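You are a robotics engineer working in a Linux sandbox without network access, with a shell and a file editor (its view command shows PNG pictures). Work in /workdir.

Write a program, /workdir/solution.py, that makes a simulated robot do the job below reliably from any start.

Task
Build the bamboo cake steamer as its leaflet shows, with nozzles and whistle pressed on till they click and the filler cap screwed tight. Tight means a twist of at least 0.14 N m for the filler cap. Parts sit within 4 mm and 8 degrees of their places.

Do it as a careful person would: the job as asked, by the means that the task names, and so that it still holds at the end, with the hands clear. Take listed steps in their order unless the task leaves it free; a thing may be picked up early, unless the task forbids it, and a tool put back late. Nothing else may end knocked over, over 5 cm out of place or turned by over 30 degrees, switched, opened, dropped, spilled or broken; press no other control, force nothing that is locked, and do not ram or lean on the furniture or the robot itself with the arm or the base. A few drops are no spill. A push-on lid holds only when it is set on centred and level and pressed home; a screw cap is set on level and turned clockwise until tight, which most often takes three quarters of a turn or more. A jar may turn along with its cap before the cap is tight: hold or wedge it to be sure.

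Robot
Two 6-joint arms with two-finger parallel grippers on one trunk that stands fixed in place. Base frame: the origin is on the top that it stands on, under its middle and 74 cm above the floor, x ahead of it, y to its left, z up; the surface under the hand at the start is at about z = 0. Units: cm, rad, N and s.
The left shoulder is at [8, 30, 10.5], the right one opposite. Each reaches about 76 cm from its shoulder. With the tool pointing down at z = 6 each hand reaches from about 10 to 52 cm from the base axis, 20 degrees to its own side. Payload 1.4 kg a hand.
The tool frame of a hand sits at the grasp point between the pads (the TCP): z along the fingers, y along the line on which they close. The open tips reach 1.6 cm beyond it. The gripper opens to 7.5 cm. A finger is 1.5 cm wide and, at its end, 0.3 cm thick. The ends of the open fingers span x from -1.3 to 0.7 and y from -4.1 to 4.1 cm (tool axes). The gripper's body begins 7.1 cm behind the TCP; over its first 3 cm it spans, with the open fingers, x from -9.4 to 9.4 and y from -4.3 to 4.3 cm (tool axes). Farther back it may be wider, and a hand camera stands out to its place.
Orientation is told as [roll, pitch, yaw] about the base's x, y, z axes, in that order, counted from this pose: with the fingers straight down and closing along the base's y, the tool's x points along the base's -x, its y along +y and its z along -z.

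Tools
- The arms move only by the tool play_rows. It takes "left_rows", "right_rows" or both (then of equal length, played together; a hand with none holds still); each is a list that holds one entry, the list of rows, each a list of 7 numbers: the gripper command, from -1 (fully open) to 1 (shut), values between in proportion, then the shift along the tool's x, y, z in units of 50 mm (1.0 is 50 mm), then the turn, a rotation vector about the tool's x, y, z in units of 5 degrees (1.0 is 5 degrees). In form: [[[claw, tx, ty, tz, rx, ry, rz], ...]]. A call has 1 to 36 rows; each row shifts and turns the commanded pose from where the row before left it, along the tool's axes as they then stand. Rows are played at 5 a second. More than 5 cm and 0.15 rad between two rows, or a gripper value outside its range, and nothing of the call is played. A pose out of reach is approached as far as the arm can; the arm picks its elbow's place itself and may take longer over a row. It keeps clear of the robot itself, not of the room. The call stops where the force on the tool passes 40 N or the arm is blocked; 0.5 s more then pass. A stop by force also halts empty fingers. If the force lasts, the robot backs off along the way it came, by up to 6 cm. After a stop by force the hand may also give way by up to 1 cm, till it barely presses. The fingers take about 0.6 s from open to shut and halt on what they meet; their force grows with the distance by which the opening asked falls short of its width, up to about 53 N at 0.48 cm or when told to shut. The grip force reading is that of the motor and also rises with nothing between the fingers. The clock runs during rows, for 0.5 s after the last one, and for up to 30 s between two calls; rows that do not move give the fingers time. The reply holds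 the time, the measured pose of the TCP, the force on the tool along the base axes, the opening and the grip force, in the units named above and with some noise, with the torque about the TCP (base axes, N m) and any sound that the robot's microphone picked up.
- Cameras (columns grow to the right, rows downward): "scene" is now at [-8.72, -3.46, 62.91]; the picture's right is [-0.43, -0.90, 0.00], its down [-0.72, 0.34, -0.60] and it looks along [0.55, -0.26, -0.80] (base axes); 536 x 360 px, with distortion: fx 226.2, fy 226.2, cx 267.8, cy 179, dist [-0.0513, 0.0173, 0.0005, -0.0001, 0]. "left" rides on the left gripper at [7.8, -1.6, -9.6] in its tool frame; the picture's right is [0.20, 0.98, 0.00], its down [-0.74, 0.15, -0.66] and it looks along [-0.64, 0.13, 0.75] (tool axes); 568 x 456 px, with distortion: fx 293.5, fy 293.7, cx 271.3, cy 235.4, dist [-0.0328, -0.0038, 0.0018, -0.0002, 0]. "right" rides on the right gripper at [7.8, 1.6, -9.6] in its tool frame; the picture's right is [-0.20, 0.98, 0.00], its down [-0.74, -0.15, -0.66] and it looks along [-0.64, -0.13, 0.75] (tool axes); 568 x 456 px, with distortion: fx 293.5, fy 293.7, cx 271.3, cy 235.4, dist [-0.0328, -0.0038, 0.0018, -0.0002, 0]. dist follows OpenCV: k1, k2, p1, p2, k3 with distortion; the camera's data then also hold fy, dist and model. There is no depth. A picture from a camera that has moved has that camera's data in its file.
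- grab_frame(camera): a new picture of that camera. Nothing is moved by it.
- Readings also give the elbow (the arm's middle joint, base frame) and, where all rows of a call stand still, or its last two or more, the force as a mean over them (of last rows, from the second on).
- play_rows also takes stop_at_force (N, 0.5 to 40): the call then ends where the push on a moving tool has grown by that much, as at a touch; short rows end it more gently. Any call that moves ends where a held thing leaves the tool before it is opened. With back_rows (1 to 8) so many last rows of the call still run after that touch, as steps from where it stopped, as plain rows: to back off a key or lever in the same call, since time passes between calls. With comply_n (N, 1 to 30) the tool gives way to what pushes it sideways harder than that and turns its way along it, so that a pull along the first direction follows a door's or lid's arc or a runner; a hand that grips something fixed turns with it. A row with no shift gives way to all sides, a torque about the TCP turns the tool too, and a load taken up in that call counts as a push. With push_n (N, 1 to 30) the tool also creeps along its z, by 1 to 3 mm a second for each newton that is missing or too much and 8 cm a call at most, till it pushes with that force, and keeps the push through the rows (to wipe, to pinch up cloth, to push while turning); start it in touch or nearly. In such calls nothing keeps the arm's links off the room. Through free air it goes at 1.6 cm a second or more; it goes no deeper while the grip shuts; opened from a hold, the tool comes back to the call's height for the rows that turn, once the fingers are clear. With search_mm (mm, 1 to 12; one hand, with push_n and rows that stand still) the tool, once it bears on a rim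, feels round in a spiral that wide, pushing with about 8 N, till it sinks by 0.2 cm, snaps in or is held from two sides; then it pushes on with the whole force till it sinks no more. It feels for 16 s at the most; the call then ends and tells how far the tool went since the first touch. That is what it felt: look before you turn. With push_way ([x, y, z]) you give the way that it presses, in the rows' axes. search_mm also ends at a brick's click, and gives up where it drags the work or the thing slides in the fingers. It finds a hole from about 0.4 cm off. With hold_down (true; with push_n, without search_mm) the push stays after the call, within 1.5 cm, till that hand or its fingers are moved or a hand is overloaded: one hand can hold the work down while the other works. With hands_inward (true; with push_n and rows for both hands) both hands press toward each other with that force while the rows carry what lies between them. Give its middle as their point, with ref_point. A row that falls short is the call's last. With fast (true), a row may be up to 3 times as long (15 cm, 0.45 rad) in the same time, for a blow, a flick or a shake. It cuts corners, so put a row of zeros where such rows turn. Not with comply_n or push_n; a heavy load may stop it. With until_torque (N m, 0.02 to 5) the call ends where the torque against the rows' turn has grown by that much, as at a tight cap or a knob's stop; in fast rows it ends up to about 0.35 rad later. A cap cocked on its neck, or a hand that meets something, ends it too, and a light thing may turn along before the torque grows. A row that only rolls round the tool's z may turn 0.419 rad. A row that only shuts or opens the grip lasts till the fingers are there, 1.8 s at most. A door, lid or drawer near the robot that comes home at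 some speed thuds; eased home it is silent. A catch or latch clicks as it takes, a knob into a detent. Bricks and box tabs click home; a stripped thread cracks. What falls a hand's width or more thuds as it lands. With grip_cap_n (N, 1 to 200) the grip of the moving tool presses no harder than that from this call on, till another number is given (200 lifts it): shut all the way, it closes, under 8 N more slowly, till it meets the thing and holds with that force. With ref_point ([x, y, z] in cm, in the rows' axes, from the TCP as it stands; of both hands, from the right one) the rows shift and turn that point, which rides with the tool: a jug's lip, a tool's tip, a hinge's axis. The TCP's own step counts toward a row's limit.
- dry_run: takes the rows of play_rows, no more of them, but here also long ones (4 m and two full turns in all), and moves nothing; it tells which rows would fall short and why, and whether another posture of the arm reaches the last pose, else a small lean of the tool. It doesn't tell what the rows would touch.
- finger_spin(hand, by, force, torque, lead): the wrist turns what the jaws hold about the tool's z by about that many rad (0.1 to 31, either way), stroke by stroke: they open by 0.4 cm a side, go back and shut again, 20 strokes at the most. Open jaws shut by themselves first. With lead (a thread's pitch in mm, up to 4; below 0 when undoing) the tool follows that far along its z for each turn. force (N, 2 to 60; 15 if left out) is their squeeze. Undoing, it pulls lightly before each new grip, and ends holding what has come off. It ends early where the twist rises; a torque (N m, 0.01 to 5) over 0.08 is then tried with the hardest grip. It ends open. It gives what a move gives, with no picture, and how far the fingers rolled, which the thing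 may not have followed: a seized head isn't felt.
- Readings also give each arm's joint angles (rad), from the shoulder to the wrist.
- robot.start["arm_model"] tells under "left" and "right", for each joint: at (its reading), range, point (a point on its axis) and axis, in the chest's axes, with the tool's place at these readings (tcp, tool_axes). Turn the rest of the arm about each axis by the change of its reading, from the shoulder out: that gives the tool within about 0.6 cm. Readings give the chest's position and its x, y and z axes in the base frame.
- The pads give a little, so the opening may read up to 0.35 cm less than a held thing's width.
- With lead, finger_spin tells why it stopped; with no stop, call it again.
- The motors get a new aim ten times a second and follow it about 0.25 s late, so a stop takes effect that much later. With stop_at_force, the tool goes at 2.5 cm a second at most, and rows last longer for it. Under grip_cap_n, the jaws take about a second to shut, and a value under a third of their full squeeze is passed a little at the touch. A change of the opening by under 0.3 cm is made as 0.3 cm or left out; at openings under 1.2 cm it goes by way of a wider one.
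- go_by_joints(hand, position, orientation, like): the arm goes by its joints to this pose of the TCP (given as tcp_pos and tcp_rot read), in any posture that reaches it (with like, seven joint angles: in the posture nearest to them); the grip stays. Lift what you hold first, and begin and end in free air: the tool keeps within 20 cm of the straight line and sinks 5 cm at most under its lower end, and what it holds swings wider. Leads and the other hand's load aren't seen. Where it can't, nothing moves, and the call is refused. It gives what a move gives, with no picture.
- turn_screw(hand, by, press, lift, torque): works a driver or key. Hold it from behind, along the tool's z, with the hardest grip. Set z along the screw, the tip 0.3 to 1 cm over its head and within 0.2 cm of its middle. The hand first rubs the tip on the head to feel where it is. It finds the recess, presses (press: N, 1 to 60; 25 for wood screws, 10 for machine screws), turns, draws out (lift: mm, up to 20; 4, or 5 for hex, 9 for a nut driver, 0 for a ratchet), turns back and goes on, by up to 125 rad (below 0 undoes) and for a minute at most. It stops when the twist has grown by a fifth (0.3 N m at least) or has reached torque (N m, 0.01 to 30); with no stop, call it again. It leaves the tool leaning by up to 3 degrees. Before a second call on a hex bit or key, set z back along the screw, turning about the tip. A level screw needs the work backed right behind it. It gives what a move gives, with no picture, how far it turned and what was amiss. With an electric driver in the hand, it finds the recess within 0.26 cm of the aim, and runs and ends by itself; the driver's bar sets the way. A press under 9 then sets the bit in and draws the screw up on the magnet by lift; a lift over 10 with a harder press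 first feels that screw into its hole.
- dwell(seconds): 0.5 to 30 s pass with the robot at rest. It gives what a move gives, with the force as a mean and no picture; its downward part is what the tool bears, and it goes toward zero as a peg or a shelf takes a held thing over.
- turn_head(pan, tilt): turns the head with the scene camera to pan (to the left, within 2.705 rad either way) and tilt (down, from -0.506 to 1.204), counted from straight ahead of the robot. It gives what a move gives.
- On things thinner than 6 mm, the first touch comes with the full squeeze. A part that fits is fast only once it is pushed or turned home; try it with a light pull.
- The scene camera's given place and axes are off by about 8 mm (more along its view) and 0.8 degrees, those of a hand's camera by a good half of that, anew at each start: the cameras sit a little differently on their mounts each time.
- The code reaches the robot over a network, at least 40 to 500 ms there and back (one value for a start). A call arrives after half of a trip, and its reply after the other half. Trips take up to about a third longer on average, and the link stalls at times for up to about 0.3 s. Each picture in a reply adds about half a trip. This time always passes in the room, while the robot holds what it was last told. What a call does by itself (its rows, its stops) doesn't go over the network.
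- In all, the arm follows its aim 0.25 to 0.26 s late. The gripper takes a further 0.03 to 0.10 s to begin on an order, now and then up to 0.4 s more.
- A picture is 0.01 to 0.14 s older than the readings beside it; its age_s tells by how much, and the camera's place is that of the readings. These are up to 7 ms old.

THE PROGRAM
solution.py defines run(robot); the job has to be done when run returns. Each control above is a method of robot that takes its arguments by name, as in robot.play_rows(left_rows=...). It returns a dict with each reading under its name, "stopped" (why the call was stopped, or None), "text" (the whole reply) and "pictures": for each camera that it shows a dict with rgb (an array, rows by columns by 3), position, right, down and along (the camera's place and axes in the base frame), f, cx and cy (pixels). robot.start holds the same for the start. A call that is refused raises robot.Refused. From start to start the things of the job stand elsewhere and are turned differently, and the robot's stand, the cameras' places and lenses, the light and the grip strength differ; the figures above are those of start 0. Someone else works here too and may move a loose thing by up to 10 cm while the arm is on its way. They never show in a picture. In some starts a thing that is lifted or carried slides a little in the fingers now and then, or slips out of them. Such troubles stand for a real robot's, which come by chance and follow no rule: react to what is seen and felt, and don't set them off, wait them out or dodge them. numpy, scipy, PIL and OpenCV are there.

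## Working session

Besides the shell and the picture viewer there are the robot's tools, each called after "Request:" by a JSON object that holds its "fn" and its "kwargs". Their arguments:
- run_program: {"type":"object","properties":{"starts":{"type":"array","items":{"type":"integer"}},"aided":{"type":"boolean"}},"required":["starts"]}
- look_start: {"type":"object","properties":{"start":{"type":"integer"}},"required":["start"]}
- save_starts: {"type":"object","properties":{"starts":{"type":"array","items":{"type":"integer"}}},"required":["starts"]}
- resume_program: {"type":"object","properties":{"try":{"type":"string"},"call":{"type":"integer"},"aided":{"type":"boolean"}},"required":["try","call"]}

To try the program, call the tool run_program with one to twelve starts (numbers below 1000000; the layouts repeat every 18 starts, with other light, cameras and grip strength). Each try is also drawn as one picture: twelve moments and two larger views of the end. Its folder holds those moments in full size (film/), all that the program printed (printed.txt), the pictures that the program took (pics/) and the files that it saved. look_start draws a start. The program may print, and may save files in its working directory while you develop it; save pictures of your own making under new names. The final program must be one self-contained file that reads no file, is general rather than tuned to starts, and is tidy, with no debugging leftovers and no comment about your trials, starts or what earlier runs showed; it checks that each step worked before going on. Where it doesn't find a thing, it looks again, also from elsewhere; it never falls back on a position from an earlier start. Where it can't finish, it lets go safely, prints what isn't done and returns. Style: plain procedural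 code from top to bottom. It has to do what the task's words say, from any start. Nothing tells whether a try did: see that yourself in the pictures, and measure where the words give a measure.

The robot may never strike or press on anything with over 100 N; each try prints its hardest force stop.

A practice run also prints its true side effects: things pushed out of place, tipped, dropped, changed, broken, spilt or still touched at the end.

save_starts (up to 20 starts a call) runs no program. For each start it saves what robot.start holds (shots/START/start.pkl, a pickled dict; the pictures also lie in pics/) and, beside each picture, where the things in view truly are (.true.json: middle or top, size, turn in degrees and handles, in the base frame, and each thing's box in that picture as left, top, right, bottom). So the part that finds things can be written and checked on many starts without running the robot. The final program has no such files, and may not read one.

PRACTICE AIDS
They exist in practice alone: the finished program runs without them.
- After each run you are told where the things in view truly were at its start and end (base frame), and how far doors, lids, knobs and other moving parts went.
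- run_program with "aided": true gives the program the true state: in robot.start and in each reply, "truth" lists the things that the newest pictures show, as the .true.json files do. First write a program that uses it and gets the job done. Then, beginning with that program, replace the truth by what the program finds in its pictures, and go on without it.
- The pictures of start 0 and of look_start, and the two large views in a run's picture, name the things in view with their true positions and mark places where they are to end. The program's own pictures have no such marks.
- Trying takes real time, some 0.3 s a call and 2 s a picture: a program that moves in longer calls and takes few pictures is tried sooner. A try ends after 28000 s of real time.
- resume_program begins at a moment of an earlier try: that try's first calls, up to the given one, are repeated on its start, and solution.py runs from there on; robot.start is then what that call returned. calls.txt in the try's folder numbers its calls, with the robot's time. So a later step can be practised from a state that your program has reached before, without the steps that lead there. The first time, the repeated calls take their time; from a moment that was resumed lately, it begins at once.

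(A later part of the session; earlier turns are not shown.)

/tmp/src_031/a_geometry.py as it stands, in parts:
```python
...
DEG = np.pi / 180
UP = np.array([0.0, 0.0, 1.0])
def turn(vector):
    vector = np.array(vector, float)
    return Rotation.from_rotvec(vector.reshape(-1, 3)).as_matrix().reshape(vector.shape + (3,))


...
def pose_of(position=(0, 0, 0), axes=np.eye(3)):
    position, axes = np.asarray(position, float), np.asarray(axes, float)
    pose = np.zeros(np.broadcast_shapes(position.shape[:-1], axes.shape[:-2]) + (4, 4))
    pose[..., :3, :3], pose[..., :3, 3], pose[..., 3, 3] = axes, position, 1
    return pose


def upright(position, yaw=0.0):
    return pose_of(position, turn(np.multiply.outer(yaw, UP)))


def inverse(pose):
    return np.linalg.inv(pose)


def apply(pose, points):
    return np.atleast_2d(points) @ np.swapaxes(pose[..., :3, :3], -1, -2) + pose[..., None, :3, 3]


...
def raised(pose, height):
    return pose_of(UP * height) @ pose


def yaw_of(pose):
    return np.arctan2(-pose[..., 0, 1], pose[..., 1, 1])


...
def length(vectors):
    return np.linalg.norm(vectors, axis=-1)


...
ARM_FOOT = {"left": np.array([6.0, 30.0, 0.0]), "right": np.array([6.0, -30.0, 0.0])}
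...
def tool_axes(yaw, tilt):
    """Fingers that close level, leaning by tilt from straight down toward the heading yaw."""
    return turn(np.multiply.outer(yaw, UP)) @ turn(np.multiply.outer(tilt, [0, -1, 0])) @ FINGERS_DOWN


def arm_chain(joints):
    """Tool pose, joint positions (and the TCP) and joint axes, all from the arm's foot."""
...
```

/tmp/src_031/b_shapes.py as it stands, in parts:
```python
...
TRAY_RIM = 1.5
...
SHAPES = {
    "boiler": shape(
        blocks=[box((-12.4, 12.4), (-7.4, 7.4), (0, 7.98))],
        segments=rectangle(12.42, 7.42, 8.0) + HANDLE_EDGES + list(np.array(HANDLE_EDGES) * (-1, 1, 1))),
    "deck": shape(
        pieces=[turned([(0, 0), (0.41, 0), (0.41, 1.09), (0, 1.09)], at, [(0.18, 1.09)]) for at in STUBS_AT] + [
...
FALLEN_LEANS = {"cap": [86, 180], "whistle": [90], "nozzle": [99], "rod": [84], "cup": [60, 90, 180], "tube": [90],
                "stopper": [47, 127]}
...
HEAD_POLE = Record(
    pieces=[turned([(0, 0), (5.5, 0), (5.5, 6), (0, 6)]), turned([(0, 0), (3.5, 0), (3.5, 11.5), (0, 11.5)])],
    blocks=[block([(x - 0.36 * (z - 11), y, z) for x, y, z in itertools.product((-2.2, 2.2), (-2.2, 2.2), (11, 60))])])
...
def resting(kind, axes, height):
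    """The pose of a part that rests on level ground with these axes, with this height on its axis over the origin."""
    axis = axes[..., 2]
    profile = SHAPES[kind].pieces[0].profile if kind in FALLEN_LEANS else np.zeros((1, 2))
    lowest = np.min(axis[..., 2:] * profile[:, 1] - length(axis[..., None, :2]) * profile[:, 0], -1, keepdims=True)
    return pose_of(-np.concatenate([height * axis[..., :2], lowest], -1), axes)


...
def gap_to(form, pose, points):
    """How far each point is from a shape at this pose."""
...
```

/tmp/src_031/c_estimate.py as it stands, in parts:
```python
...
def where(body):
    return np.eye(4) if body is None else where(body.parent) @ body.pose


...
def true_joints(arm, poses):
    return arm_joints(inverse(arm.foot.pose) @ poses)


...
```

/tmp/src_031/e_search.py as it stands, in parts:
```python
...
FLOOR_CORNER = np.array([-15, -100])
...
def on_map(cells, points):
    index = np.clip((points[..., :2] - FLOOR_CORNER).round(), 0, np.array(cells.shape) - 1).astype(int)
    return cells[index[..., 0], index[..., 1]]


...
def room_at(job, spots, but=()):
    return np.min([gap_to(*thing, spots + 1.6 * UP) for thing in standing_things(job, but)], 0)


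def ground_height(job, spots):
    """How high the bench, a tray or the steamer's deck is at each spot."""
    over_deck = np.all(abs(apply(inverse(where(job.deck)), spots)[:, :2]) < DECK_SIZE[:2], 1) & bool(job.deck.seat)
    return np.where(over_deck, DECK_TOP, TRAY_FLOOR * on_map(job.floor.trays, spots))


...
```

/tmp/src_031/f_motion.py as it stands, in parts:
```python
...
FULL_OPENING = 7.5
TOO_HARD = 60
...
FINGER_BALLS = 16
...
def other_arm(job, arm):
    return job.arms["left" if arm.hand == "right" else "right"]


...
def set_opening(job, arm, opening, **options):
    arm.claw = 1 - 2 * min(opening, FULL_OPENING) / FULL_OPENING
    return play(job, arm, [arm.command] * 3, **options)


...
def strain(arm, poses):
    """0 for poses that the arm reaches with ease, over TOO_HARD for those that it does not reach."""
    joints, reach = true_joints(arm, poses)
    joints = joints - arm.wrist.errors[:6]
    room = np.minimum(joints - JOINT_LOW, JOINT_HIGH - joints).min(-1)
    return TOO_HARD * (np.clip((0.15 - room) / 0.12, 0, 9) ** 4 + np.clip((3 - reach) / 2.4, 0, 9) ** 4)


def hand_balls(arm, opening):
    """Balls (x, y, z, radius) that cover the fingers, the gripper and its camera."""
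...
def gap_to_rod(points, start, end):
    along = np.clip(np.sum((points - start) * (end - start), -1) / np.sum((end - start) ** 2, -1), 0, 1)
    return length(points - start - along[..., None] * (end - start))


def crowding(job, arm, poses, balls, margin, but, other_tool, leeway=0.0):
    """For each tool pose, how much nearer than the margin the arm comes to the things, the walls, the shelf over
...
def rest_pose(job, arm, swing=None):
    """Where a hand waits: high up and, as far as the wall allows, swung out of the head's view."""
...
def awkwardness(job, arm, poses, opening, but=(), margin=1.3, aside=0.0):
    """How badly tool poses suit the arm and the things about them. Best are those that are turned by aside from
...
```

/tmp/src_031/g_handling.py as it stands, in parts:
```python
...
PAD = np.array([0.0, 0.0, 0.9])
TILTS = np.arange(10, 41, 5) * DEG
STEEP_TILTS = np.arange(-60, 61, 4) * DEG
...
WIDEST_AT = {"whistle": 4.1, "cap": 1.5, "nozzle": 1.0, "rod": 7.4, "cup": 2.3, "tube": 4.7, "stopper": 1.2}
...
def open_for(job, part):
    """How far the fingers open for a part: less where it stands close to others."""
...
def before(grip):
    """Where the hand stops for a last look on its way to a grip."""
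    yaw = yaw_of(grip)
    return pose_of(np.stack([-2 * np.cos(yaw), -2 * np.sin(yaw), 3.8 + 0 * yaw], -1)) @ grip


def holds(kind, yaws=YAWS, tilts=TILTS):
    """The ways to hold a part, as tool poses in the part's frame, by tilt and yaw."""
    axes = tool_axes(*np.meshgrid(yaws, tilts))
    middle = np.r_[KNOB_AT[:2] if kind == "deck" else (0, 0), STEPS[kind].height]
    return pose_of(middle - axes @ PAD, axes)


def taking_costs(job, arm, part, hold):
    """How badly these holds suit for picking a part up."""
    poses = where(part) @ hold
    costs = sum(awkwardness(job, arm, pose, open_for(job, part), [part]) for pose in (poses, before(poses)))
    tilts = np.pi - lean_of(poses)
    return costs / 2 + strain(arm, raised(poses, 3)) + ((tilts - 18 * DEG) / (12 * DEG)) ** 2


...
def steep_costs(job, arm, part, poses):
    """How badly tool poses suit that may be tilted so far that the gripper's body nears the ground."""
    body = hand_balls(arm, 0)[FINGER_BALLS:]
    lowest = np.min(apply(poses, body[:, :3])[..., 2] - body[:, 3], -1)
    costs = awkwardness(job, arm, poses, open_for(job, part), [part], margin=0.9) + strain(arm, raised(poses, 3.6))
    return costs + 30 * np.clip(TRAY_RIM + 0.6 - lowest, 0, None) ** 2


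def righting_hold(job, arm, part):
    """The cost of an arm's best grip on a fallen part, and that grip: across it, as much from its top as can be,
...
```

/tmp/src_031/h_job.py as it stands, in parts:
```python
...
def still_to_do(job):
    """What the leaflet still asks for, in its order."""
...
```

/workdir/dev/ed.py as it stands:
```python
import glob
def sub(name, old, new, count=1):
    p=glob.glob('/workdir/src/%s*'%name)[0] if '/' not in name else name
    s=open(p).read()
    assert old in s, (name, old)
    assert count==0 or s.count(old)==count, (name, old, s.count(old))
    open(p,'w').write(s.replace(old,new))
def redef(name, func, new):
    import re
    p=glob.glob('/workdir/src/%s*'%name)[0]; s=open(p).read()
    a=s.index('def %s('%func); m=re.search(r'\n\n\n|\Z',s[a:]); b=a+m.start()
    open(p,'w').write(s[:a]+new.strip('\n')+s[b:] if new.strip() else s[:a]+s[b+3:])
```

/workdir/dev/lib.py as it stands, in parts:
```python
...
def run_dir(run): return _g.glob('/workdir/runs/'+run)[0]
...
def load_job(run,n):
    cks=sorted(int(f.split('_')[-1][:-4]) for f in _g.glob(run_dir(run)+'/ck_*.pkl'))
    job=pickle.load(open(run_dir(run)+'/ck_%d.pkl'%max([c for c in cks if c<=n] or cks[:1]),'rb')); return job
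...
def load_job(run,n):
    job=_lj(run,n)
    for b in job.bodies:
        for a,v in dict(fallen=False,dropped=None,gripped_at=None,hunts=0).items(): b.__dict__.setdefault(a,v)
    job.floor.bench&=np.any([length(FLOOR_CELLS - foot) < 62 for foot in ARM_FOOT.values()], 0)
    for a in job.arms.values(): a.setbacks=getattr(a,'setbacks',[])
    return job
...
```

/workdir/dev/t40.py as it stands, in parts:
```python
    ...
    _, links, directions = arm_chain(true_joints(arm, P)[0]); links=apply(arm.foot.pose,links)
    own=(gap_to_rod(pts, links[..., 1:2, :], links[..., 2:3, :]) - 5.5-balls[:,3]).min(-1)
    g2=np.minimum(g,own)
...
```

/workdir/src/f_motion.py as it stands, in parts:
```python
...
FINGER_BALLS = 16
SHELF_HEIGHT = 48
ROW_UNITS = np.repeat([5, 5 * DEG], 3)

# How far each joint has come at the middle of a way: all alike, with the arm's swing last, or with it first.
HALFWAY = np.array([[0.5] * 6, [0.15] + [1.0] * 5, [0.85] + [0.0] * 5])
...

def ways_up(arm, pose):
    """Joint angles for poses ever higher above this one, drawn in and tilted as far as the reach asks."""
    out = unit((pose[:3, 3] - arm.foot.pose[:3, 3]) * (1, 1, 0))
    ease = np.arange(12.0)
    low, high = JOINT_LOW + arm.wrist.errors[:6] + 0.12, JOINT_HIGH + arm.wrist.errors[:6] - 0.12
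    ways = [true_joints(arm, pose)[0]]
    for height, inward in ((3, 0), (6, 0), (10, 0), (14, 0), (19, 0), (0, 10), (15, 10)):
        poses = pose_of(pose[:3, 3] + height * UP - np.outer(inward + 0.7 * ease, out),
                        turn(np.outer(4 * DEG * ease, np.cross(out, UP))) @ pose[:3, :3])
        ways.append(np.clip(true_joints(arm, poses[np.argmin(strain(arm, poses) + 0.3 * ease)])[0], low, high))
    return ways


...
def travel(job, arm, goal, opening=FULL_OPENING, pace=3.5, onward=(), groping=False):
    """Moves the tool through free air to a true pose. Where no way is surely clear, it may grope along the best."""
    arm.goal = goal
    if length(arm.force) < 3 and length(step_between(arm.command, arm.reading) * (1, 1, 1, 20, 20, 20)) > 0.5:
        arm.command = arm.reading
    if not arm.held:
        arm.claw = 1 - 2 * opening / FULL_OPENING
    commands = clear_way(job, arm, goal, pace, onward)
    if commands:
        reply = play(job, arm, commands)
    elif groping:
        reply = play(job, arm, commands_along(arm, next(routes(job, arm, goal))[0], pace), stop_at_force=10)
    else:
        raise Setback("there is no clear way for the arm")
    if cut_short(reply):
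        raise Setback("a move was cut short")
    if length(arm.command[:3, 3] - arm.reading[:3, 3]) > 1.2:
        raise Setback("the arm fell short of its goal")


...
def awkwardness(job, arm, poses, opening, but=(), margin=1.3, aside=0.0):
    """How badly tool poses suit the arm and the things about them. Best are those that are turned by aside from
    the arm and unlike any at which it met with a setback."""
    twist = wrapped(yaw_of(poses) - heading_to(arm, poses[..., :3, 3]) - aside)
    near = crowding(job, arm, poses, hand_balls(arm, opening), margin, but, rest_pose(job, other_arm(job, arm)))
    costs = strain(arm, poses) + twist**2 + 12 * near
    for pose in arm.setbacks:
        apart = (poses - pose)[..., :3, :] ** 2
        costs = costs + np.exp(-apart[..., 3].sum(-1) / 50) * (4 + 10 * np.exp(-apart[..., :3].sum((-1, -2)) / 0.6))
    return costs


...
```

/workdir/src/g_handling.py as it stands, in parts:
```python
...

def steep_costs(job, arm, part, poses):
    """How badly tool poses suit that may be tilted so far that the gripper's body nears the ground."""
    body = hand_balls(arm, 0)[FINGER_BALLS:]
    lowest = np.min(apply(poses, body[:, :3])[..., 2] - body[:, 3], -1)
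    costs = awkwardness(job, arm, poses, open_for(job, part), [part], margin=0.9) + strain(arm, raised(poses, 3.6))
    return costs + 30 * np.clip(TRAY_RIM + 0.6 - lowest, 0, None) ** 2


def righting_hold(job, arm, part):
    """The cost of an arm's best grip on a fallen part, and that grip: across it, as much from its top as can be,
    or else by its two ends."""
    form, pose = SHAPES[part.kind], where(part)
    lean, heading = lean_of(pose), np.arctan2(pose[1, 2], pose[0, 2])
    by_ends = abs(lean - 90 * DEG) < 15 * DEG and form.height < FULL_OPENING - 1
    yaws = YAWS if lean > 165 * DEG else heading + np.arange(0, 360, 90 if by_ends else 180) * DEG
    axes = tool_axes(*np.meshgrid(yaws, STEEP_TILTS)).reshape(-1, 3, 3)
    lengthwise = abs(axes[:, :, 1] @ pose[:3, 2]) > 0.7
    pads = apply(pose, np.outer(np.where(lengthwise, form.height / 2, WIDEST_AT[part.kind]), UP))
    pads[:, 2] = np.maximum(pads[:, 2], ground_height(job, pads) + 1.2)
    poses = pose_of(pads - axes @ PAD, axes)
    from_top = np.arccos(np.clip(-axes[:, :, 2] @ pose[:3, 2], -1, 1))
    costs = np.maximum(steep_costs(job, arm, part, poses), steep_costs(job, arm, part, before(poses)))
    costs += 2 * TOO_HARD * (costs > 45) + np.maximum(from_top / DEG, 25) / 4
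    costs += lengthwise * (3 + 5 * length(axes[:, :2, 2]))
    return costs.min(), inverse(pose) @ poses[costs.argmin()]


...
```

```bash
cd /workdir/dev && cat > t44.py <<'E'
exec(open('lib.py').read())
from scipy.optimize import minimize
S=pickle.load(open('/tmp/S.pkl','rb'))
names=dict(py=7.5,pz=2,pr=4.3,R=6.3,H=10,cam=0)
keys=list(names); x0=np.array([names[k] for k in keys],float)
for s in S:
    s.p=apply(s.P,s.balls[:,:3])-ARM_FOOT['right']; s.up=gap_to_rod(s.p+ARM_FOOT['right'],s.RL[:,1:2],s.RL[:,2:3])
    pole=(gap_to(HEAD_POLE,np.eye(4),np.concatenate([s.p+ARM_FOOT['right'],np.linspace(s.L[:,2],s.L[:,3],5,axis=1)],1))-np.r_[s.balls[:,3],[4.5]*5]).min(-1)
    k=(pole>2)&((s.up-s.balls[:,3]).min(-1)>3.5)
    s.p,s.y=s.p[k].astype(np.float32),s.y[k]; s.r=length(s.p[...,:2])
def gaps(x,s):
    v=Record(**dict(zip(keys,x))); r=s.balls[:,3].copy(); r[28]+=v.cam; X,Y,Z=np.moveaxis(s.p,-1,0)
    plate=np.sqrt(X**2+np.maximum(abs(Y)-v.py,0)**2+(Z-v.pz)**2)-v.pr
    col=np.hypot(s.r,np.maximum(Z-v.H,0))-v.R
    return (np.minimum(plate,col)-r).min(-1)
def loss(x,T,w):
    L=0
    for s in S:
        g=gaps(x,s); L+=np.sum(np.log1p(np.logaddexp(0,np.where(s.y,g,-g)/T)))
    return L+.3*np.sum((x-x0)**2)+w*x[-1]**2
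for w in(0,1e4):
  x=x0.copy()
  for T in(.5,.25):
    x=minimize(loss,x,args=(T,w),method='L-BFGS-B',options=dict(maxiter=30,eps=1e-3)).x
  print(T,{k:round(a,2) for k,a in zip(keys,x.tolist())})
  for s in S:
        g=gaps(x,s); print(s.hand,s.op,len(g),'wrong',((g<0)!=s.y).sum(),'free but g<-.5',((g<-.5)&(s.y==0)).sum(),'hit but g>.5',((g>.5)&(s.y==1)).sum(),'>1',((g>1)&(s.y==1)).sum(),flush=True)
  g=np.concatenate([gaps(x,s) for s in S]); y=np.concatenate([s.y for s in S])
  print([(float(lo),round(float(y[(g>=lo)&(g<lo+.5)].mean()),2)) for lo in np.arange(-2,3,.5)])
E
time python3 t44.py
```

```text
0.25 {'py': 7.41, 'pz': 2.28, 'pr': 4.93, 'R': 6.51, 'H': 10.35, 'cam': -1.34}
right 7.5 2567 wrong 139 free but g<-.5 15 hit but g>.5 32 >1 11
left 7.5 2427 wrong 151 free but g<-.5 14 hit but g>.5 71 >1 35
right 3.0 2799 wrong 97 free but g<-.5 27 hit but g>.5 4 >1 1
left 3.0 2541 wrong 141 free but g<-.5 9 hit but g>.5 74 >1 52
[(-2.0, 0.98), (-1.5, 0.95), (-1.0, 0.83), (-0.5, 0.65), (0.0, 0.31), (0.5, 0.15), (1.0, 0.06), (1.5, 0.05), (2.0, 0.01), (2.5, 0.02)]
0.25 {'py': 7.55, 'pz': 2.38, 'pr': 4.7, 'R': 6.5, 'H': 9.56, 'cam': -0.01}
right 7.5 2567 wrong 174 free but g<-.5 27 hit but g>.5 40 >1 18
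left 7.5 2427 wrong 164 free but g<-.5 17 hit but g>.5 77 >1 48
right 3.0 2799 wrong 140 free but g<-.5 34 hit but g>.5 7 >1 0
left 3.0 2541 wrong 155 free but g<-.5 15 hit but g>.5 85 >1 63
[(-2.0, 0.94), (-1.5, 0.88), (-1.0, 0.79), (-0.5, 0.61), (0.0, 0.37), (0.5, 0.15), (1.0, 0.08), (1.5, 0.06), (2.0, 0.03), (2.5, 0.02)]
real	0m16.896s
user	0m21.960s
sys	0m0.172s
```

```bash
cd /workdir && python3 - <<'E'
exec(open('/workdir/dev/ed.py').read())
sub('f_','''SHELF_HEIGHT = 48
''','''SHELF_HEIGHT = 48
''')
sub('f_','''# How far each joint has come''','''# Rods (start, end, radius) round each arm's foot, which the robot does not let a hand enter.
FOOT_GUARD = [(np.array([0, -7.5, 2.3]), np.array([0, 7.5, 2.3]), 4.8), (0 * UP, 10 * UP, 6.5)]

# How far each joint has come''')
sub('f_','''def ways_up(arm, pose):''','''def refusal_odds(arm, poses, balls):
    """From 0 to 1, how likely the robot is to refuse tool poses in which it reckons the hand near an arm's foot."""
    readings = pose_of(ARM_FOOT[arm.hand]) @ arm_chain(true_joints(arm, poses)[0] - arm.wrist.errors[:6])[0]
    points = apply(readings, balls[:, :3])
    gaps = [gap_to_rod(points - foot, start, end) - radius - balls[:, 3]
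            for foot in ARM_FOOT.values() for start, end, radius in FOOT_GUARD]
    return np.clip(0.5 - np.min(gaps, (0, -1)) / 3, 0, 1)


def ways_up(arm, pose):''')
sub('f_','''    near = crowding(job, arm, poses, hand_balls(arm, opening), margin, but, rest_pose(job, other_arm(job, arm)))
    costs = strain(arm, poses) + twist**2 + 12 * near
''','''    balls = hand_balls(arm, opening)
    near = crowding(job, arm, poses, balls, margin, but, rest_pose(job, other_arm(job, arm)))
    costs = strain(arm, poses) + twist**2 + 12 * near + 30 * refusal_odds(arm, poses, balls) ** 2
''')
sub('f_','links[..., 2:3, :]) - 5.5','links[..., 2:3, :]) - 4.5')
sub('f_','''    if not arm.held:
        arm.claw = 1 - 2 * opening / FULL_OPENING
    commands''','''    if not arm.held and opening < arm.opening - 0.5:
        set_opening(job, arm, opening)
    elif not arm.held:
        arm.claw = 1 - 2 * opening / FULL_OPENING
    commands''')
E
cd dev; cat > t45.py <<'E'
exec(open('lib.py').read())
for run in sys.argv[1:]:
    cks=sorted(int(f.split('_')[-1][:-4]) for f in glob.glob(run_dir(run)+'/ck_*.pkl'))
    job=load_job(run,cks[3])
    for p in job.parts:
        if p.parent or p.lost or min(length(where(p)[:3,3]-f) for f in ARM_FOOT.values())>18: continue
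        print(run,p.kind,where(p)[:3,3],'open %.1f'%open_for(job,p))
        for arm in job.arms.values():
            H=holds(p.kind); c=taking_costs(job,arm,p,H); i=np.unravel_index(c.argmin(),c.shape); P=where(p)@H[i]; b=hand_balls(arm,open_for(job,p))
            print('   ',arm.hand,'cost %.1f tilt %d yaw %d odds %.2f %.2f %.2f'%(c.min(),TILTS[i[0]]/DEG+.5,yaw_of(P)/DEG,refusal_odds(arm,P,b),refusal_odds(arm,before(P),b),refusal_odds(arm,raised(P,3.4),b)),'n<25:',(c<25).sum())
E
python3 t45.py 029_start112 029_start117 025_start87 025_start76 025_start86 025_start81 023_start51 023_start58
```

```text
029_start112 nozzle [ 13.91 -21.16   0.  ] open 4.2
    left cost 8.0 tilt 35 yaw -140 odds 0.53 0.00 0.09 n<25: 17
    right cost 4.5 tilt 20 yaw -40 odds 0.32 0.13 0.28 n<25: 38
029_start112 nozzle [ 20.48 -35.62   0.4 ] open 4.2
    left cost 6007.3 tilt 40 yaw -79 odds 0.28 0.22 0.24 n<25: 0
    right cost 0.6 tilt 20 yaw -59 odds 0.00 0.00 0.00 n<25: 90
029_start112 cup [  9.55 -14.92  -0.  ] open 6.2
    left cost 0.6 tilt 25 yaw -100 odds 0.11 0.00 0.00 n<25: 53
    right cost 0.7 tilt 20 yaw 39 odds 0.00 0.00 0.00 n<25: 82
029_start117 nozzle [ 19.79 -30.21   0.4 ] open 4.2
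    left cost 56.6 tilt 40 yaw -79 odds 0.00 0.00 0.00 n<25: 0
    right cost 0.6 tilt 15 yaw -39 odds 0.00 0.00 0.00 n<25: 73
029_start117 cup [ 12.01 -16.62   0.01] open 6.0
    left cost 10.7 tilt 25 yaw -155 odds 0.04 0.00 0.00 n<25: 9
    right cost 1.2 tilt 15 yaw 34 odds 0.23 0.00 0.00 n<25: 71
029_start117 nozzle [ 20.04 -40.41   0.4 ] open 4.2
    left cost 51253.5 tilt 40 yaw -79 odds 0.43 0.35 0.35 n<25: 0
    right cost 0.2 tilt 15 yaw -59 odds 0.00 0.00 0.00 n<25: 99
029_start117 nozzle [ 17.9  -36.23   0.4 ] open 4.2
    left cost 7272.0 tilt 40 yaw -79 odds 0.84 0.70 0.75 n<25: 0
    right cost 0.6 tilt 15 yaw -69 odds 0.00 0.00 0.00 n<25: 70
025_start87 nozzle [ 13.47 -19.66   0.  ] open 3.9
    left cost 3.0 tilt 30 yaw -129 odds 0.21 0.00 0.00 n<25: 34
    right cost 3.9 tilt 20 yaw 140 odds 0.28 0.00 0.05 n<25: 45
025_start76 nozzle [ 20.4 -36.2   0.4] open 4.2
    left cost 6577.9 tilt 40 yaw -79 odds 0.16 0.06 0.11 n<25: 0
    right cost 0.6 tilt 20 yaw -59 odds 0.00 0.00 0.00 n<25: 89
025_start76 cup [  9.65 -15.35  -0.  ] open 6.0
    left cost 0.2 tilt 20 yaw -109 odds 0.03 0.00 0.00 n<25: 65
    right cost 2.3 tilt 20 yaw 40 odds 0.06 0.00 0.00 n<25: 83
025_start76 nozzle [ 13.93 -21.78   0.  ] open 4.2
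    left cost 5.5 tilt 35 yaw -140 odds 0.35 0.00 0.00 n<25: 20
    right cost 4.5 tilt 15 yaw -50 odds 0.29 0.04 0.22 n<25: 36
025_start86 cup [ 19.28 -18.05   0.41] open 7.3
    left cost 0.2 tilt 20 yaw -52 odds 0.00 0.00 0.00 n<25: 64
    right cost 1.8 tilt 10 yaw -12 odds 0.00 0.00 0.00 n<25: 75
025_start86 nozzle [ 20.35 -26.32   0.4 ] open 4.2
    left cost 3.4 tilt 40 yaw -70 odds 0.00 0.00 0.00 n<25: 10
    right cost 0.5 tilt 15 yaw -20 odds 0.00 0.00 0.00 n<25: 56
025_start81 nozzle [ 19.73 -30.36   0.4 ] open 4.2
    left cost 58.5 tilt 40 yaw -83 odds 0.00 0.00 0.00 n<25: 0
    right cost 0.7 tilt 15 yaw -43 odds 0.00 0.00 0.00 n<25: 72
025_start81 nozzle [ 17.84 -36.38   0.4 ] open 4.2
    left cost 7592.6 tilt 40 yaw -79 odds 0.80 0.64 0.69 n<25: 0
    right cost 0.6 tilt 15 yaw -69 odds 0.00 0.00 0.00 n<25: 71
025_start81 cup [ 11.95 -16.73   0.  ] open 6.0
    left cost 12.2 tilt 25 yaw -160 odds 0.08 0.00 0.00 n<25: 11
    right cost 0.8 tilt 15 yaw 29 odds 0.02 0.04 0.00 n<25: 75
025_start81 nozzle [ 19.98 -40.62   0.4 ] open 4.2
    left cost 53521.7 tilt 40 yaw -79 odds 0.39 0.30 0.31 n<25: 0
    right cost 0.2 tilt 15 yaw -59 odds 0.00 0.00 0.00 n<25: 103
023_start51 nozzle [ 14.35 -20.08   0.  ] open 4.2
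    left cost 3.0 tilt 30 yaw -130 odds 0.29 0.00 0.00 n<25: 34
    right cost 3.0 tilt 10 yaw -20 odds 0.14 0.19 0.03 n<25: 50
023_start58 nozzle [ 13.69 -22.02   0.  ] open 4.2
    left cost 7.9 tilt 35 yaw -130 odds 0.55 0.00 0.02 n<25: 17
    right cost 4.2 tilt 15 yaw 139 odds 0.27 0.00 0.16 n<25: 33
023_start58 nozzle [ 20.25 -36.32   0.4 ] open 4.2
    left cost 6023.2 tilt 40 yaw -79 odds 0.31 0.20 0.25 n<25: 0
    right cost 0.6 tilt 20 yaw -59 odds 0.00 0.00 0.00 n<25: 88
023_start58 cup [  9.4  -15.58   0.  ] open 6.0
    left cost 0.6 tilt 25 yaw -99 odds 0.12 0.00 0.00 n<25: 60
    right cost 3.4 tilt 15 yaw 40 odds 0.00 0.00 0.00 n<25: 81
```

```bash
cd /workdir && sed -n 1,56p src/e_search.py && sed -n 73,333p src/e_search.py
```

```text
# ---------------------------------------------------------------- finding the parts

FLOOR_CORNER = np.array([-15, -100])
FLOOR_CELLS = np.stack(np.meshgrid(np.arange(-15.0, 70), np.arange(-100.0, 100), [0.0], indexing="ij"), -1)[:, :, 0]
NEAR_BENCH = FLOOR_CELLS[12:40:2, 65:135:2].reshape(-1, 3)
TRAY_CELLS = np.ones((33, 31))
LARGE = ("boiler", "deck")
ANYWHERE = doubt(4, 0.03, 0.1, 10)
ASKEW = doubt(0, 0.3, 4, 3)
GOOD_MATCH = {"boiler": 0.65, "deck": 0.48, "cap": 0.5, "whistle": 0.34, "nozzle": 0.4, "rod": 0.4, "cup": 0.47,
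              "tube": 0.56, "stopper": 0.45}

# Where a part shows its colour: how far from its axis, and at which two heights.
PATCHES = {"boiler": (4.5, 8, 8), "deck": (4.5, 1, 1), "cap": (0.9, 1, 2), "whistle": (0.3, 1, 4.4),
           "nozzle": (0.35, 0.8, 2.2), "rod": (0.5, 7.3, 7.8), "cup": (1, 2.6, 3), "tube": (0.8, 3.2, 4.2),
           "stopper": (0.9, 1.4, 2)}


def tray_area(merit):
    """The cells of a tray, laid where it gathers the most merit on a map."""
    sums = cv2.GaussianBlur(cv2.filter2D(merit, -1, TRAY_CELLS, borderType=cv2.BORDER_CONSTANT), (0, 0), 1)
    return cv2.dilate((sums == sums.max()).astype(np.uint8), TRAY_CELLS) > 0


def first_to_last(marks):
    return np.maximum.accumulate(marks) & np.maximum.accumulate(marks[::-1])[::-1]


def map_floor(job):
    """Maps the bare bench, the trays and the bench's right end from the head camera's pictures."""
    seen = {names: np.zeros(FLOOR_CELLS.shape[:2], np.uint8) for names in ("bench", "cream", "glare", "blue deck")}
    for view in job.overviews:
        job.head.pose = view.head
        for names, cells in seen.items():
            cells |= sample(stain(view, *names.split()), project(view, FLOOR_CELLS)) > 0.5
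    bare, cream, glare, blue = [cv2.morphologyEx(cells, cv2.MORPH_OPEN, np.ones((3, 3))) > 0 for cells in seen.values()]
    bench = np.outer(first_to_last((bare.sum(1) > 15) | (FLOOR_CELLS[:, 0, 0] == 0)), first_to_last(bare.sum(0) > 15))
    cream, blue = tray_area(bench * (cream + 0.3 * glare) - bare), tray_area(1.0 * bench * blue - bare)
    inner = cv2.erode(bench.astype(np.uint8), np.ones((7, 5))) > 0
    inner &= np.any([length(FLOOR_CELLS - foot) < 62 for foot in ARM_FOOT.values()], 0)
    job.floor = Record(bench=inner | cream | blue, trays=cream | blue, bare=bare & ~cream & ~blue,
                       tray_of={"deck": blue, "stopper": cream},
                       right=np.min(FLOOR_CELLS[bench][:, 1], initial=-40),
                       back=np.max(FLOOR_CELLS[cream][:, 0], initial=44) + 5)


def on_map(cells, points):
    index = np.clip((points[..., :2] - FLOOR_CORNER).round(), 0, np.array(cells.shape) - 1).astype(int)
    return cells[index[..., 0], index[..., 1]]


def circle(radius, count=12, height=0.0):
    angle = np.linspace(0, 2 * np.pi, count, endpoint=False)
    return np.c_[radius * np.cos(angle), radius * np.sin(angle), 0 * angle + height]


def coloured_spots(job, view, part, height):
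    """The spots on the ground over which, at this height, the view has a part's colour."""
    stride = (2 if view.name in HANDS else 1) * (4 if part.kind in LARGE else 1)
    pixels = np.vstack([np.argwhere(stain(view, part.kind)[::stride, ::stride])[:, ::-1] * stride, (0, 0)])
    found = []
    for level in (TRAY_FLOOR / 2, DECK_TOP) if part.dropped else (TRAY_FLOOR / 2,):
        spots = on_level(view, pixels, level + height)
        spots = spots[np.unique(spots[:, :2] // (1.2 if part.kind in LARGE else 0.15), return_index=True, axis=0)[1]]
        spots[:, 2] = ground_height(job, spots)
        found.append(spots[abs(spots[:, 2] - level) < 1])
    return np.vstack(found)


def likely_spots(job, view, part, stance):
    """Free places at which the view has the colour of a part that rests there in this stance."""
    kind, radius, eye = part.kind, SHAPES[part.kind].radius, where(view.camera)[:3, 3]
    colour, ground = stain(view, kind), stain(view, "bench", "cream", "blue", "glare", *["deck"] * bool(part.dropped))
    width, heights = PATCHES[kind][0], apply(stance, np.outer(PATCHES[kind][1:], UP))[:, 2]
    patch = np.array(list(itertools.product((-width, 0, width), (-width, 0, width), heights)))
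    ring = circle(radius + 1.5)
    spots = coloured_spots(job, view, part, heights[1])
    tests = [lambda: length(spots - eye) < (45 if view.name in HANDS else 130),
             lambda: abs(spots[:, 0] - 30) < 22 if kind in LARGE else on_map(job.floor.bench, spots),
             lambda: sample(colour, project(view, spots[:, None] + patch)).mean(1) > 0.6,
             lambda: (sample(ground, project(view, spots[:, None] + ring)).mean(1) > 0.25)
             | hidden_by(SHAPES["boiler"], where(job.boiler), spots + UP, eye),
             lambda: room_at(job, spots, [other for other in job.parts if not known(other)]) > min(0.7 * radius, 1.5),
             lambda: unhidden(job, view, spots + UP * heights[1])]
    if view.name == "scene" and kind not in LARGE:
        for place in job.vacated[kind]:
            spots = spots[length(spots - place) > 2]
    for test in tests:
        if len(spots):
            spots = spots[test()]
    return spots


def likely_poses(job, view, part, lean):
    """Poses with this lean at which the view has the colour and the outline of a part, the best first."""
    form, large = SHAPES[part.kind], part.kind in LARGE
    stance = resting(part.kind, turn((0, lean * DEG, 0)), np.mean(PATCHES[part.kind][1:]))
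    spots = likely_spots(job, view, part, stance)
    grain = cv2.GaussianBlur(view.grain, (0, 0), 2) if large else view.grain
    tiles = spots[:, :2] // (2 * form.radius + 1) @ (1, 1000) + (spots[:, 2] > DECK_SEAT) / 2
    found = []
    for tile in np.unique(tiles):
        group = spots[tiles == tile]
        for yaw in np.arange(0, {"boiler": 180, "deck": 360}.get(part.kind, 360 if lean % 180 else 1), 7.5) * DEG:
            middle, poses = upright(group.mean(0), yaw) @ stance, upright(group, yaw) @ stance
            edges = facing_edges(view, form, middle) if large else visible_edges(job, view, part, middle)[0]
            if len(edges) > 20:
                scores = agreement(grain, *edge_pixels(view, poses, edges[::len(edges) // 90 + 1])).mean(1)
                found.append((scores.max(), poses[scores.argmax()]))
    return [pose for score, pose in sorted(found, key=lambda entry: -entry[0])[:6] if score > 0.12]


def tumbled_poses(job, view):
    """Poses, level or not, with which the deck's plate best covers its colour in the view."""
    colour, rim = stain(view, "deck"), SHAPES["deck"].edges[::2]
    pixels = np.argwhere(cv2.erode(colour, np.ones((5, 5))))[:, ::-1]
    spots = on_level(view, np.vstack([pixels, (0, 0)]), DECK_SEAT / 2)
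    spots = spots[length(spots - job.deck.pose[:3, 3]) < 30]
    inner = np.vstack([rim[:, :3] * (0.96, 0.94, 1), rim[:, :3] * (0.8, 0.7, 1)])
    outer = np.vstack([rim[:, :3] * (1.04, 1.06, 1), rim[:, :3] * (1.2, 1.3, 1)])
    found = []
    for yaw in np.arange(0, 180, 30) * DEG if len(spots) > 50 else ():
        pose = upright(np.median(spots, 0), yaw)
        for spread in np.geomspace(1, 0.03, 40):
            steps = job.chance.normal(size=(200, 6)) * spread * doubt(2, 1, 10, 20)
            poses = pose_of(pose[:3, 3] + steps[:, :3], turn(steps[:, 3:]) @ pose[:3, :3])
            within, around = [sample(colour, project(view, apply(poses, points))).mean(1) for points in (inner, outer)]
            scores = within - around + agreement(view.grain, *edge_pixels(view, poses, rim)).mean(1)
            lowest = apply(poses, rim[:, :3])[..., 2].min(1)
            pose = poses[np.argmax(scores - abs(lowest - np.clip(lowest, -1, DECK_TOP + 2)))]
        found += [pose, pose @ upright((0, 0, 0), np.pi)]
    return found


def stands_out(job, view, part, pose):
    """From -1 to 1: how much more of a part's colour the view has within the part than round it."""
    form, eye = SHAPES[part.kind], where(view.camera)[:3, 3]
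    middle = apply(pose, UP * form.height / 2)[0]
    within = middle + 0.75 * (apply(pose, outline(form, eye)[:, :3]) - middle)
    across = np.linalg.svd([middle - eye])[2][1:]
    around = middle + circle(np.hypot(form.radius, form.height / 2) + 0.4, 24)[:, :2] @ across
    shares = [sample(stain(view, part.kind), project(view, points)[None])[0][unhidden(job, view, points, part)]
              for points in (within, around)]
    return np.mean([*shares[0], 0]) - np.mean([*shares[1], 1]) + 0.04


def toppled(part, pose):
    return part.kind in FALLEN_LEANS and bool(lean_of(pose) > 28 * DEG)


def merit_of(job, view, part, fit):
    """How much a fit speaks for a part that is searched for; above 0 it is believed."""
    merit = fit.score - GOOD_MATCH[part.kind] - 0.3 * max(0.6 - fit.share, 0) - (fit.share < 0.3)
    place = fit.pose[:3, 3]
    if view.name in HANDS:
        merit -= 0.08
    if view.name in HANDS and job.oriented and part.kind not in LARGE:
        merit -= 0.5 * max(0.45 - stands_out(job, view, part, fit.pose), 0) + (fit.surprise > 12)
    if toppled(part, fit.pose):
        far = length(place - where(view.camera)[:3, 3]) > 35 or place[0] > job.floor.back - 3
        points = apply(fit.pose, outline(SHAPES[part.kind], UP)[:, :3])
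        sunk = np.any([gap_to(SHAPES[other.kind], where(other), points) < -0.2 for other in known_parts(job, part)], 0)
        merit -= 0.5 * max(0.85 - fit.share, 0) + 0.25 * far + 2 * np.mean(sunk)
    if toppled(part, fit.pose) or part.dropped:
        merit -= 0.08 * min(sum(length(place - other) < 2 for other in job.vacated[part.kind]), 2)
    return merit


def trial_poses(job, view, part):
    """Poses worth trying for a lost part, each with the doubt about how it lies. Only the hands can tell that
    of a small part that was dropped."""
    if part.dropped and part is job.deck:
        return [(pose, doubt(0, 1.5, 4, 0)) for pose in tumbled_poses(job, view)]
    if view.name == "scene":
        poses = [] if part.dropped else likely_poses(job, view, part, 0)
    else:
        poses = [place_of(seat) for seat in free_seats(job, part.kind)] if part.dropped else []
        for lean in [0] + FALLEN_LEANS.get(part.kind, []) * bool(part.dropped or part.hunts > 1):
            poses += likely_poses(job, view, part, lean)
    trials = [(pose, np.zeros(6)) for pose in poses if not toppled(part, pose)]
    return trials + [(pose, ASKEW) for pose in poses if toppled(part, pose) or part.dropped]


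def search(job, view, part):
    """Looks all over a view for a part whose place is not known."""
    spread = doubt(0.8, 0.1, 0.1, 4) if part.kind in LARGE else doubt(0.2, 0.03, 0.1, 0.1)
    fits, last_pose = [], part.pose
    for pose, askew in trial_poses(job, view, part):
        put(job, part, None, pose, ANYWHERE + askew)
        fit = measure(job, view, part, np.diag((spread + askew) ** 2))
        if fit:
            unlikely = askew is ASKEW and not toppled(part, pose)
            fits.append((merit_of(job, view, part, fit) - 0.05 * unlikely, fit, pose, askew))
    merit, fit, pose, askew = max(fits, key=lambda entry: entry[0], default=(-1, None, None, None))
    part.score, part.fits = merit, [(int(100 * e[0]), int(lean_of(e[1].pose) / DEG)) for e in fits]  # DEV
    part.seen = bool(merit > 0)
    if part.seen:
        put(job, part, None, pose, ANYWHERE + askew)
        correct(job, fit.slope, fit.offset, fit.noise)
        part.fallen = toppled(part, part.pose)
    else:
        part.pose, part.lost = last_pose, True
    return part.seen


def steamer_shape(job):
    """The deck together with the small parts that ride on it."""
    pieces = [turned(piece.profile, apply(inverse(where(job.deck)) @ where(part), piece.at)[0])
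              for part in job.parts if rides_on(part, job.deck) for piece in SHAPES[part.kind].pieces]
    return shape(pieces, SHAPES["deck"].blocks, rectangle(*DECK_SIZE), spacing=0.15)


def search_steamer(job, view):
    """Looks for the steamer, as far as it is built, round the place where it stood."""
    form, pose = steamer_shape(job), where(job.deck)
    for pitch, blur in ((0.7, 2), (0.1, 0.3)):
        grain = cv2.GaussianBlur(view.grain, (0, 0), blur)
        edges = facing_edges(view, form, pose)
        edges = edges[::len(edges) // 200 + 1]
        spots = pose[:3, 3] + pitch * np.array(list(itertools.product(range(-18, 19), range(-18, 19), [0])))
        poses = upright(spots, yaw_of(pose) + 5 * DEG * pitch * np.arange(-8, 9)[:, None])
        scores = np.array([agreement(grain, *edge_pixels(view, row, edges)).mean(1) for row in poses])
        pose = poses[np.unravel_index(scores.argmax(), scores.shape)]
    job.deck.score = scores.max()  # DEV
    if scores.max() > 0.45:
        put(job, job.deck, None, pose, doubt(0.6, 0.03, 0.1, 2))
        job.deck.seen = follow(job, view, job.deck)


def search_all(job, view):
    """Searches a view for all the lost parts, first for those that are hardest to mistake."""
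    if job.deck.seat and job.deck.lost:
        if view.name == "scene":
            search_steamer(job, view)
        return
    for kind in ("deck", "boiler", "tube", "stopper", "cap", "nozzle", "rod", "cup", "whistle"):
        for part in job.parts:
            if part.kind == kind and part.lost and not search(job, view, part):
                break


def follow(job, view, part):
    """Brings a part's pose up to date from a view. True if it is there, None if the view cannot tell."""
    fit = measure(job, view, part)
    if fit is None:
        return None
    enough = GOOD_MATCH[part.kind] - 0.03
    if view.name in HANDS and (fit.score < enough or fit.surprise > 30):
        before = job.covariance.copy()
        add_doubt(job, part, drift(part))
        again = measure(job, view, part)
        if again and again.score > max(enough, fit.score - 0.02) and again.share > 0.45:
            fit = again
        else:
            job.covariance = before
    if fit.score > enough and fit.surprise < 45:
        correct(job, fit.slope, fit.offset, fit.noise)
        part.misses = 0
        return True
    return False if fit.share > 0.6 and fit.score < enough else None


def drift(part):
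    """How far a part may have slid or been nudged since it was last seen."""
    size = max(SHAPES[part.kind].radius, 3)
    if part.parent is None:
        return doubt(0.6, 0.03, 0.3, 3)
    return doubt(0.3, 0.5, 20 / size, 3)


def recognise(job, view, parts):
    """Takes in a view from an arm whose errors are not known yet. Each part is tried as the first to be fitted;
    the one is kept after which the most of the others are where they should be."""
    parts = [part for part in parts if visible_edges(job, view, part, where(part))[1] > 0.4]
    start = snapshot(job)
    trials = [(0, start)]
    for first in parts[:8]:
        go_back_to(job, start)
        fit = measure(job, view, first, bold=True)
        if fit and fit.score > GOOD_MATCH[first.kind] and fit.surprise < 18:
            correct(job, fit.slope, fit.offset, fit.noise)
            state = snapshot(job)
            others = sorted(parts, key=lambda part: length((where(part) - where(first))[:3, 3]))[1:7]
            found = [follow(job, view, part) for part in others]
            trials.append((found.count(True) - found.count(False) + (first is job.deck) - fit.surprise / 20, state))
    go_back_to(job, max(trials, key=lambda trial: trial[0])[1])
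    job.trials = [round(trial[0], 1) for trial in trials]  # DEV
    return max(trial[0] for trial in trials) > 0


def look(job, name, wanted=None):
    """Takes a picture, follows the parts in it and searches it for the lost ones.
    The wanted part counts as lost unless the picture shows it or something that rides on it."""
    view = make_view(job, name, job.robot.grab_frame(camera=name)["pictures"][name])
    eye = where(view.camera)[:3, 3]
    for part in job.parts:
        part.seen, part.distance = None, length(where(part)[:3, 3] - eye)
    near = sorted([part for part in known_parts(job) if part.distance < 42 or name == "scene"],
                  key=lambda part: part.distance / SHAPES[part.kind].radius)
    if name in HANDS and not job.oriented and not recognise(job, view, near):
        near = []
    for part in near:
        if known(part):
            part.seen = follow(job, view, part)
            if part.seen is False and not (job.deck.lost and job.deck.dropped):
                part.misses += 2 if part.kind in LARGE and name == "scene" else part.distance < 25
            if (part.misses > 1 and part.parent is None) or (part.misses > 2 and part.seat and part.kind in STACKED):
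                lose(job, part)
    if wanted and not any(part.seen for part in job.parts if rides_on(part, wanted)):
        lose(job, wanted)
    if name == "scene":
        job.overviews = job.overviews[:3] + [view]
        map_floor(job)
    search_all(job, view)
    return view
```

```bash
cd /workdir && grep -n "def sample" -A8 src/d_vision.py && python3 - <<'E'
exec(open('/workdir/dev/ed.py').read())
sub('e_','''def circle(radius''','''def tray_depth(job, points):
    """How far within a tray's rim points lie; below 0 outside it."""
    trays = job.floor.trays
    inside, outside = [cv2.distanceTransform(np.uint8(cells), cv2.DIST_L2, 5) - cells / 2 for cells in (trays, ~trays)]
    return map_coordinates(inside - outside, np.moveaxis(points[..., :2] - FLOOR_CORNER, -1, 0), order=1, cval=-9)


def circle(radius''')
sub('a_','''from scipy.optimize''','''from scipy.ndimage import map_coordinates
from scipy.optimize''')
redef('g_','steep_costs','''def steep_costs(job, arm, part, poses):
    """How badly tool poses suit in which the gripper's body may near the ground, or a tray's rim may be in the
    fingers' way or between them."""
    balls = hand_balls(arm, open_for(job, part))
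    points = apply(poses, balls[:, :3])
    depths, heights = tray_depth(job, points), points[..., 2] - TRAY_RIM
    body = np.min((heights - balls[:, 3])[..., FINGER_BALLS:], -1)
    fingers = np.min(np.hypot(depths, np.maximum(heights, 0)) - balls[:, 3], -1)
    astride = np.ptp(np.tanh(depths[..., [0, FINGER_BALLS // 2]] / 1.3), axis=-1) * (heights[..., 0] < 1)
    costs = awkwardness(job, arm, poses, open_for(job, part), [part], margin=0.9) + strain(arm, raised(poses, 3.6))
    return costs + 30 * np.maximum(0.6 - body, 0) ** 2 + 12 * np.maximum(0.9 - fingers, 0) ** 2 + 20 * astride
''')
redef('g_','righting_hold','''def righting_hold(job, arm, part):
    """The cost of an arm's best grip on a fallen part, and that grip: across it, as much from its top as can be,
    or else by its two ends."""
    form, pose = SHAPES[part.kind], where(part)
    yaws = np.arctan2(pose[1, 2], pose[0, 2]) + np.arange(0, 360, 15) * DEG
    axes = tool_axes(*np.meshgrid(yaws, STEEP_TILTS)).reshape(-1, 3, 3)
    along = abs(axes[:, :, 1] @ pose[:3, 2])
    lengthwise = (along > 0.8) & (form.height < FULL_OPENING - 1)
    skew = abs(np.arcsin(np.minimum(along, 1)) - lengthwise * 90 * DEG)
    pads = apply(pose, np.outer(np.where(lengthwise, form.height / 2, WIDEST_AT[part.kind]), UP))
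    pads[:, 2] = np.maximum(pads[:, 2], ground_height(job, pads) + 1.2)
    poses = pose_of(pads - axes @ PAD, axes)
    from_top = np.arccos(np.clip(-axes[:, :, 2] @ pose[:3, 2], -1, 1))
    costs = np.maximum(steep_costs(job, arm, part, poses), steep_costs(job, arm, part, before(poses)))
    costs += 2 * TOO_HARD * (costs > 45) + np.maximum(from_top / DEG, 25) / 4
    costs += lengthwise * (3 + 5 * length(axes[:, :2, 2])) + 25 * form.radius * skew
    return costs.min(), inverse(pose) @ poses[costs.argmin()]
''')
E
cd dev; cat > t46.py <<'E'
# coverage of righting holds: python3 t46.py RUN kind [src dir]
import sys,glob
exec(open('lib.py').read())
if len(sys.argv)>3:
    for f in sorted(glob.glob(sys.argv[3]+'/*.py')): exec(open(f).read())
run,kind=sys.argv[1:3]
cks=sorted(int(f.split('_')[-1][:-4]) for f in glob.glob(run_dir(run)+'/ck_*.pkl'))
for c in cks[2:]:
    job=load_job(run,c)
    if still_to_do(job)[0]==kind: break
part=[p for p in job.parts if p.kind==kind and not p.parent][0]; part.fallen=True
R=np.random.default_rng(0); n=0; bad=[]; astr=[]; sk=[]; t0=time.time()
while n<150:
    spot=np.array([[R.uniform(2,45),R.uniform(max(job.floor.right+3,-45),25),0]]); spot[:,2]=ground_height(job,spot)
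    r=SHAPES[kind].radius
    d=cv2.distanceTransform(np.uint8(job.floor.trays),2,5)+cv2.distanceTransform(np.uint8(~job.floor.trays),2,5)
    if room_at(job,spot,[part])[0]<r+.3 or on_map(d,spot)[0]<r+.3: continue
    n+=1
    part.pose=upright(spot[0],R.uniform(-3.14,3.14))@resting(kind,turn((0,R.choice(FALLEN_LEANS[kind])*DEG,0)),SHAPES[kind].height/2)
    c,h=min((righting_hold(job,a,part) for a in job.arms.values()),key=lambda e:e[0])
    P=where(part)@h; o=open_for(job,part); tips=apply(P,[(0,-o/2,1.5),(0,o/2,1.5)])
    if c>120: bad.append(np.round(spot[0]).astype(int).tolist())
    elif len(set(on_map(job.floor.trays,tips)))>1 and tips[0,2]<1.6: astr.append(np.round(spot[0,:2]).astype(int).tolist())
    else: a=np.arcsin(min(1,abs(h[2,1])))/DEG; sk.append(min(a,90-a))
print(run,kind,'unreachable',len(bad),bad,'astride',len(astr),astr,'skew>10',np.sum(np.array(sk)>10),'>20',np.sum(np.array(sk)>20),'%.2fs'%((time.time()-t0)/150))
E
(for k in nozzle cup; do python3 t46.py 025_start87 $k /tmp/src_031; done > /tmp/o1.txt 2>&1 &  for k in nozzle cup; do python3 t46.py 025_start87 $k; done; wait; cat /tmp/o1.txt)
```

```text
87:def sample(image, pixels):
88-    """An image's values at a table (rows by columns by 2) of pixels."""
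89-    return np.concatenate([cv2.remap(image, chunk.astype(np.float32), None, cv2.INTER_LINEAR)
90-                           for chunk in np.array_split(pixels, len(pixels) // 8000 + 1)])
91-
92-
93-def edge_pixels(view, pose, edges):
94-    """The pixels of a shape's edges and the edges' normals there."""
95-    pixels = project(view, apply(pose, edges[:, :3]))
025_start87 nozzle unreachable 6 [[13, -27, 0], [14, 4, 0], [27, -44, 0], [5, -43, 0], [6, -44, 0], [13, -33, 0]] astride 1 [[19, -30]] skew>10 63 >20 18 0.35s
025_start87 cup unreachable 1 [[14, -28, 0]] astride 0 [] skew>10 22 >20 13 0.46s
025_start87 nozzle unreachable 16 [[42, 12, 0], [13, -27, 0], [38, -43, 0], [14, 4, 0], [14, 16, 0], [27, -44, 0], [28, 1, 0], [6, 5, 0], [6, 4, 0], [24, -42, 0], [5, -43, 0], [6, -44, 0], [26, 21, 0], [45, 10, 0], [13, -33, 0], [37, -42, 0]] astride 10 [[19, -30], [43, -34], [23, -28], [26, -3], [22, -9], [21, -3], [19, -12], [19, -24], [19, -23], [22, -29]] skew>10 0 >20 0 0.09s
025_start87 cup unreachable 17 [[37, -44, 0], [38, -43, 0], [16, 25, 0], [16, -32, 0], [24, -42, 0], [19, 24, 0], [17, -28, 0], [12, 8, 0], [14, -28, 0], [3, -14, 0], [37, -42, 0], [16, 17, 0], [31, -44, 0], [16, -27, 0], [16, -33, 0], [17, -44, 0], [15, -26, 0]] astride 6 [[18, -10], [18, -18], [24, -33], [17, -13], [28, -38], [35, -39]] skew>10 0 >20 0 0.22s
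```

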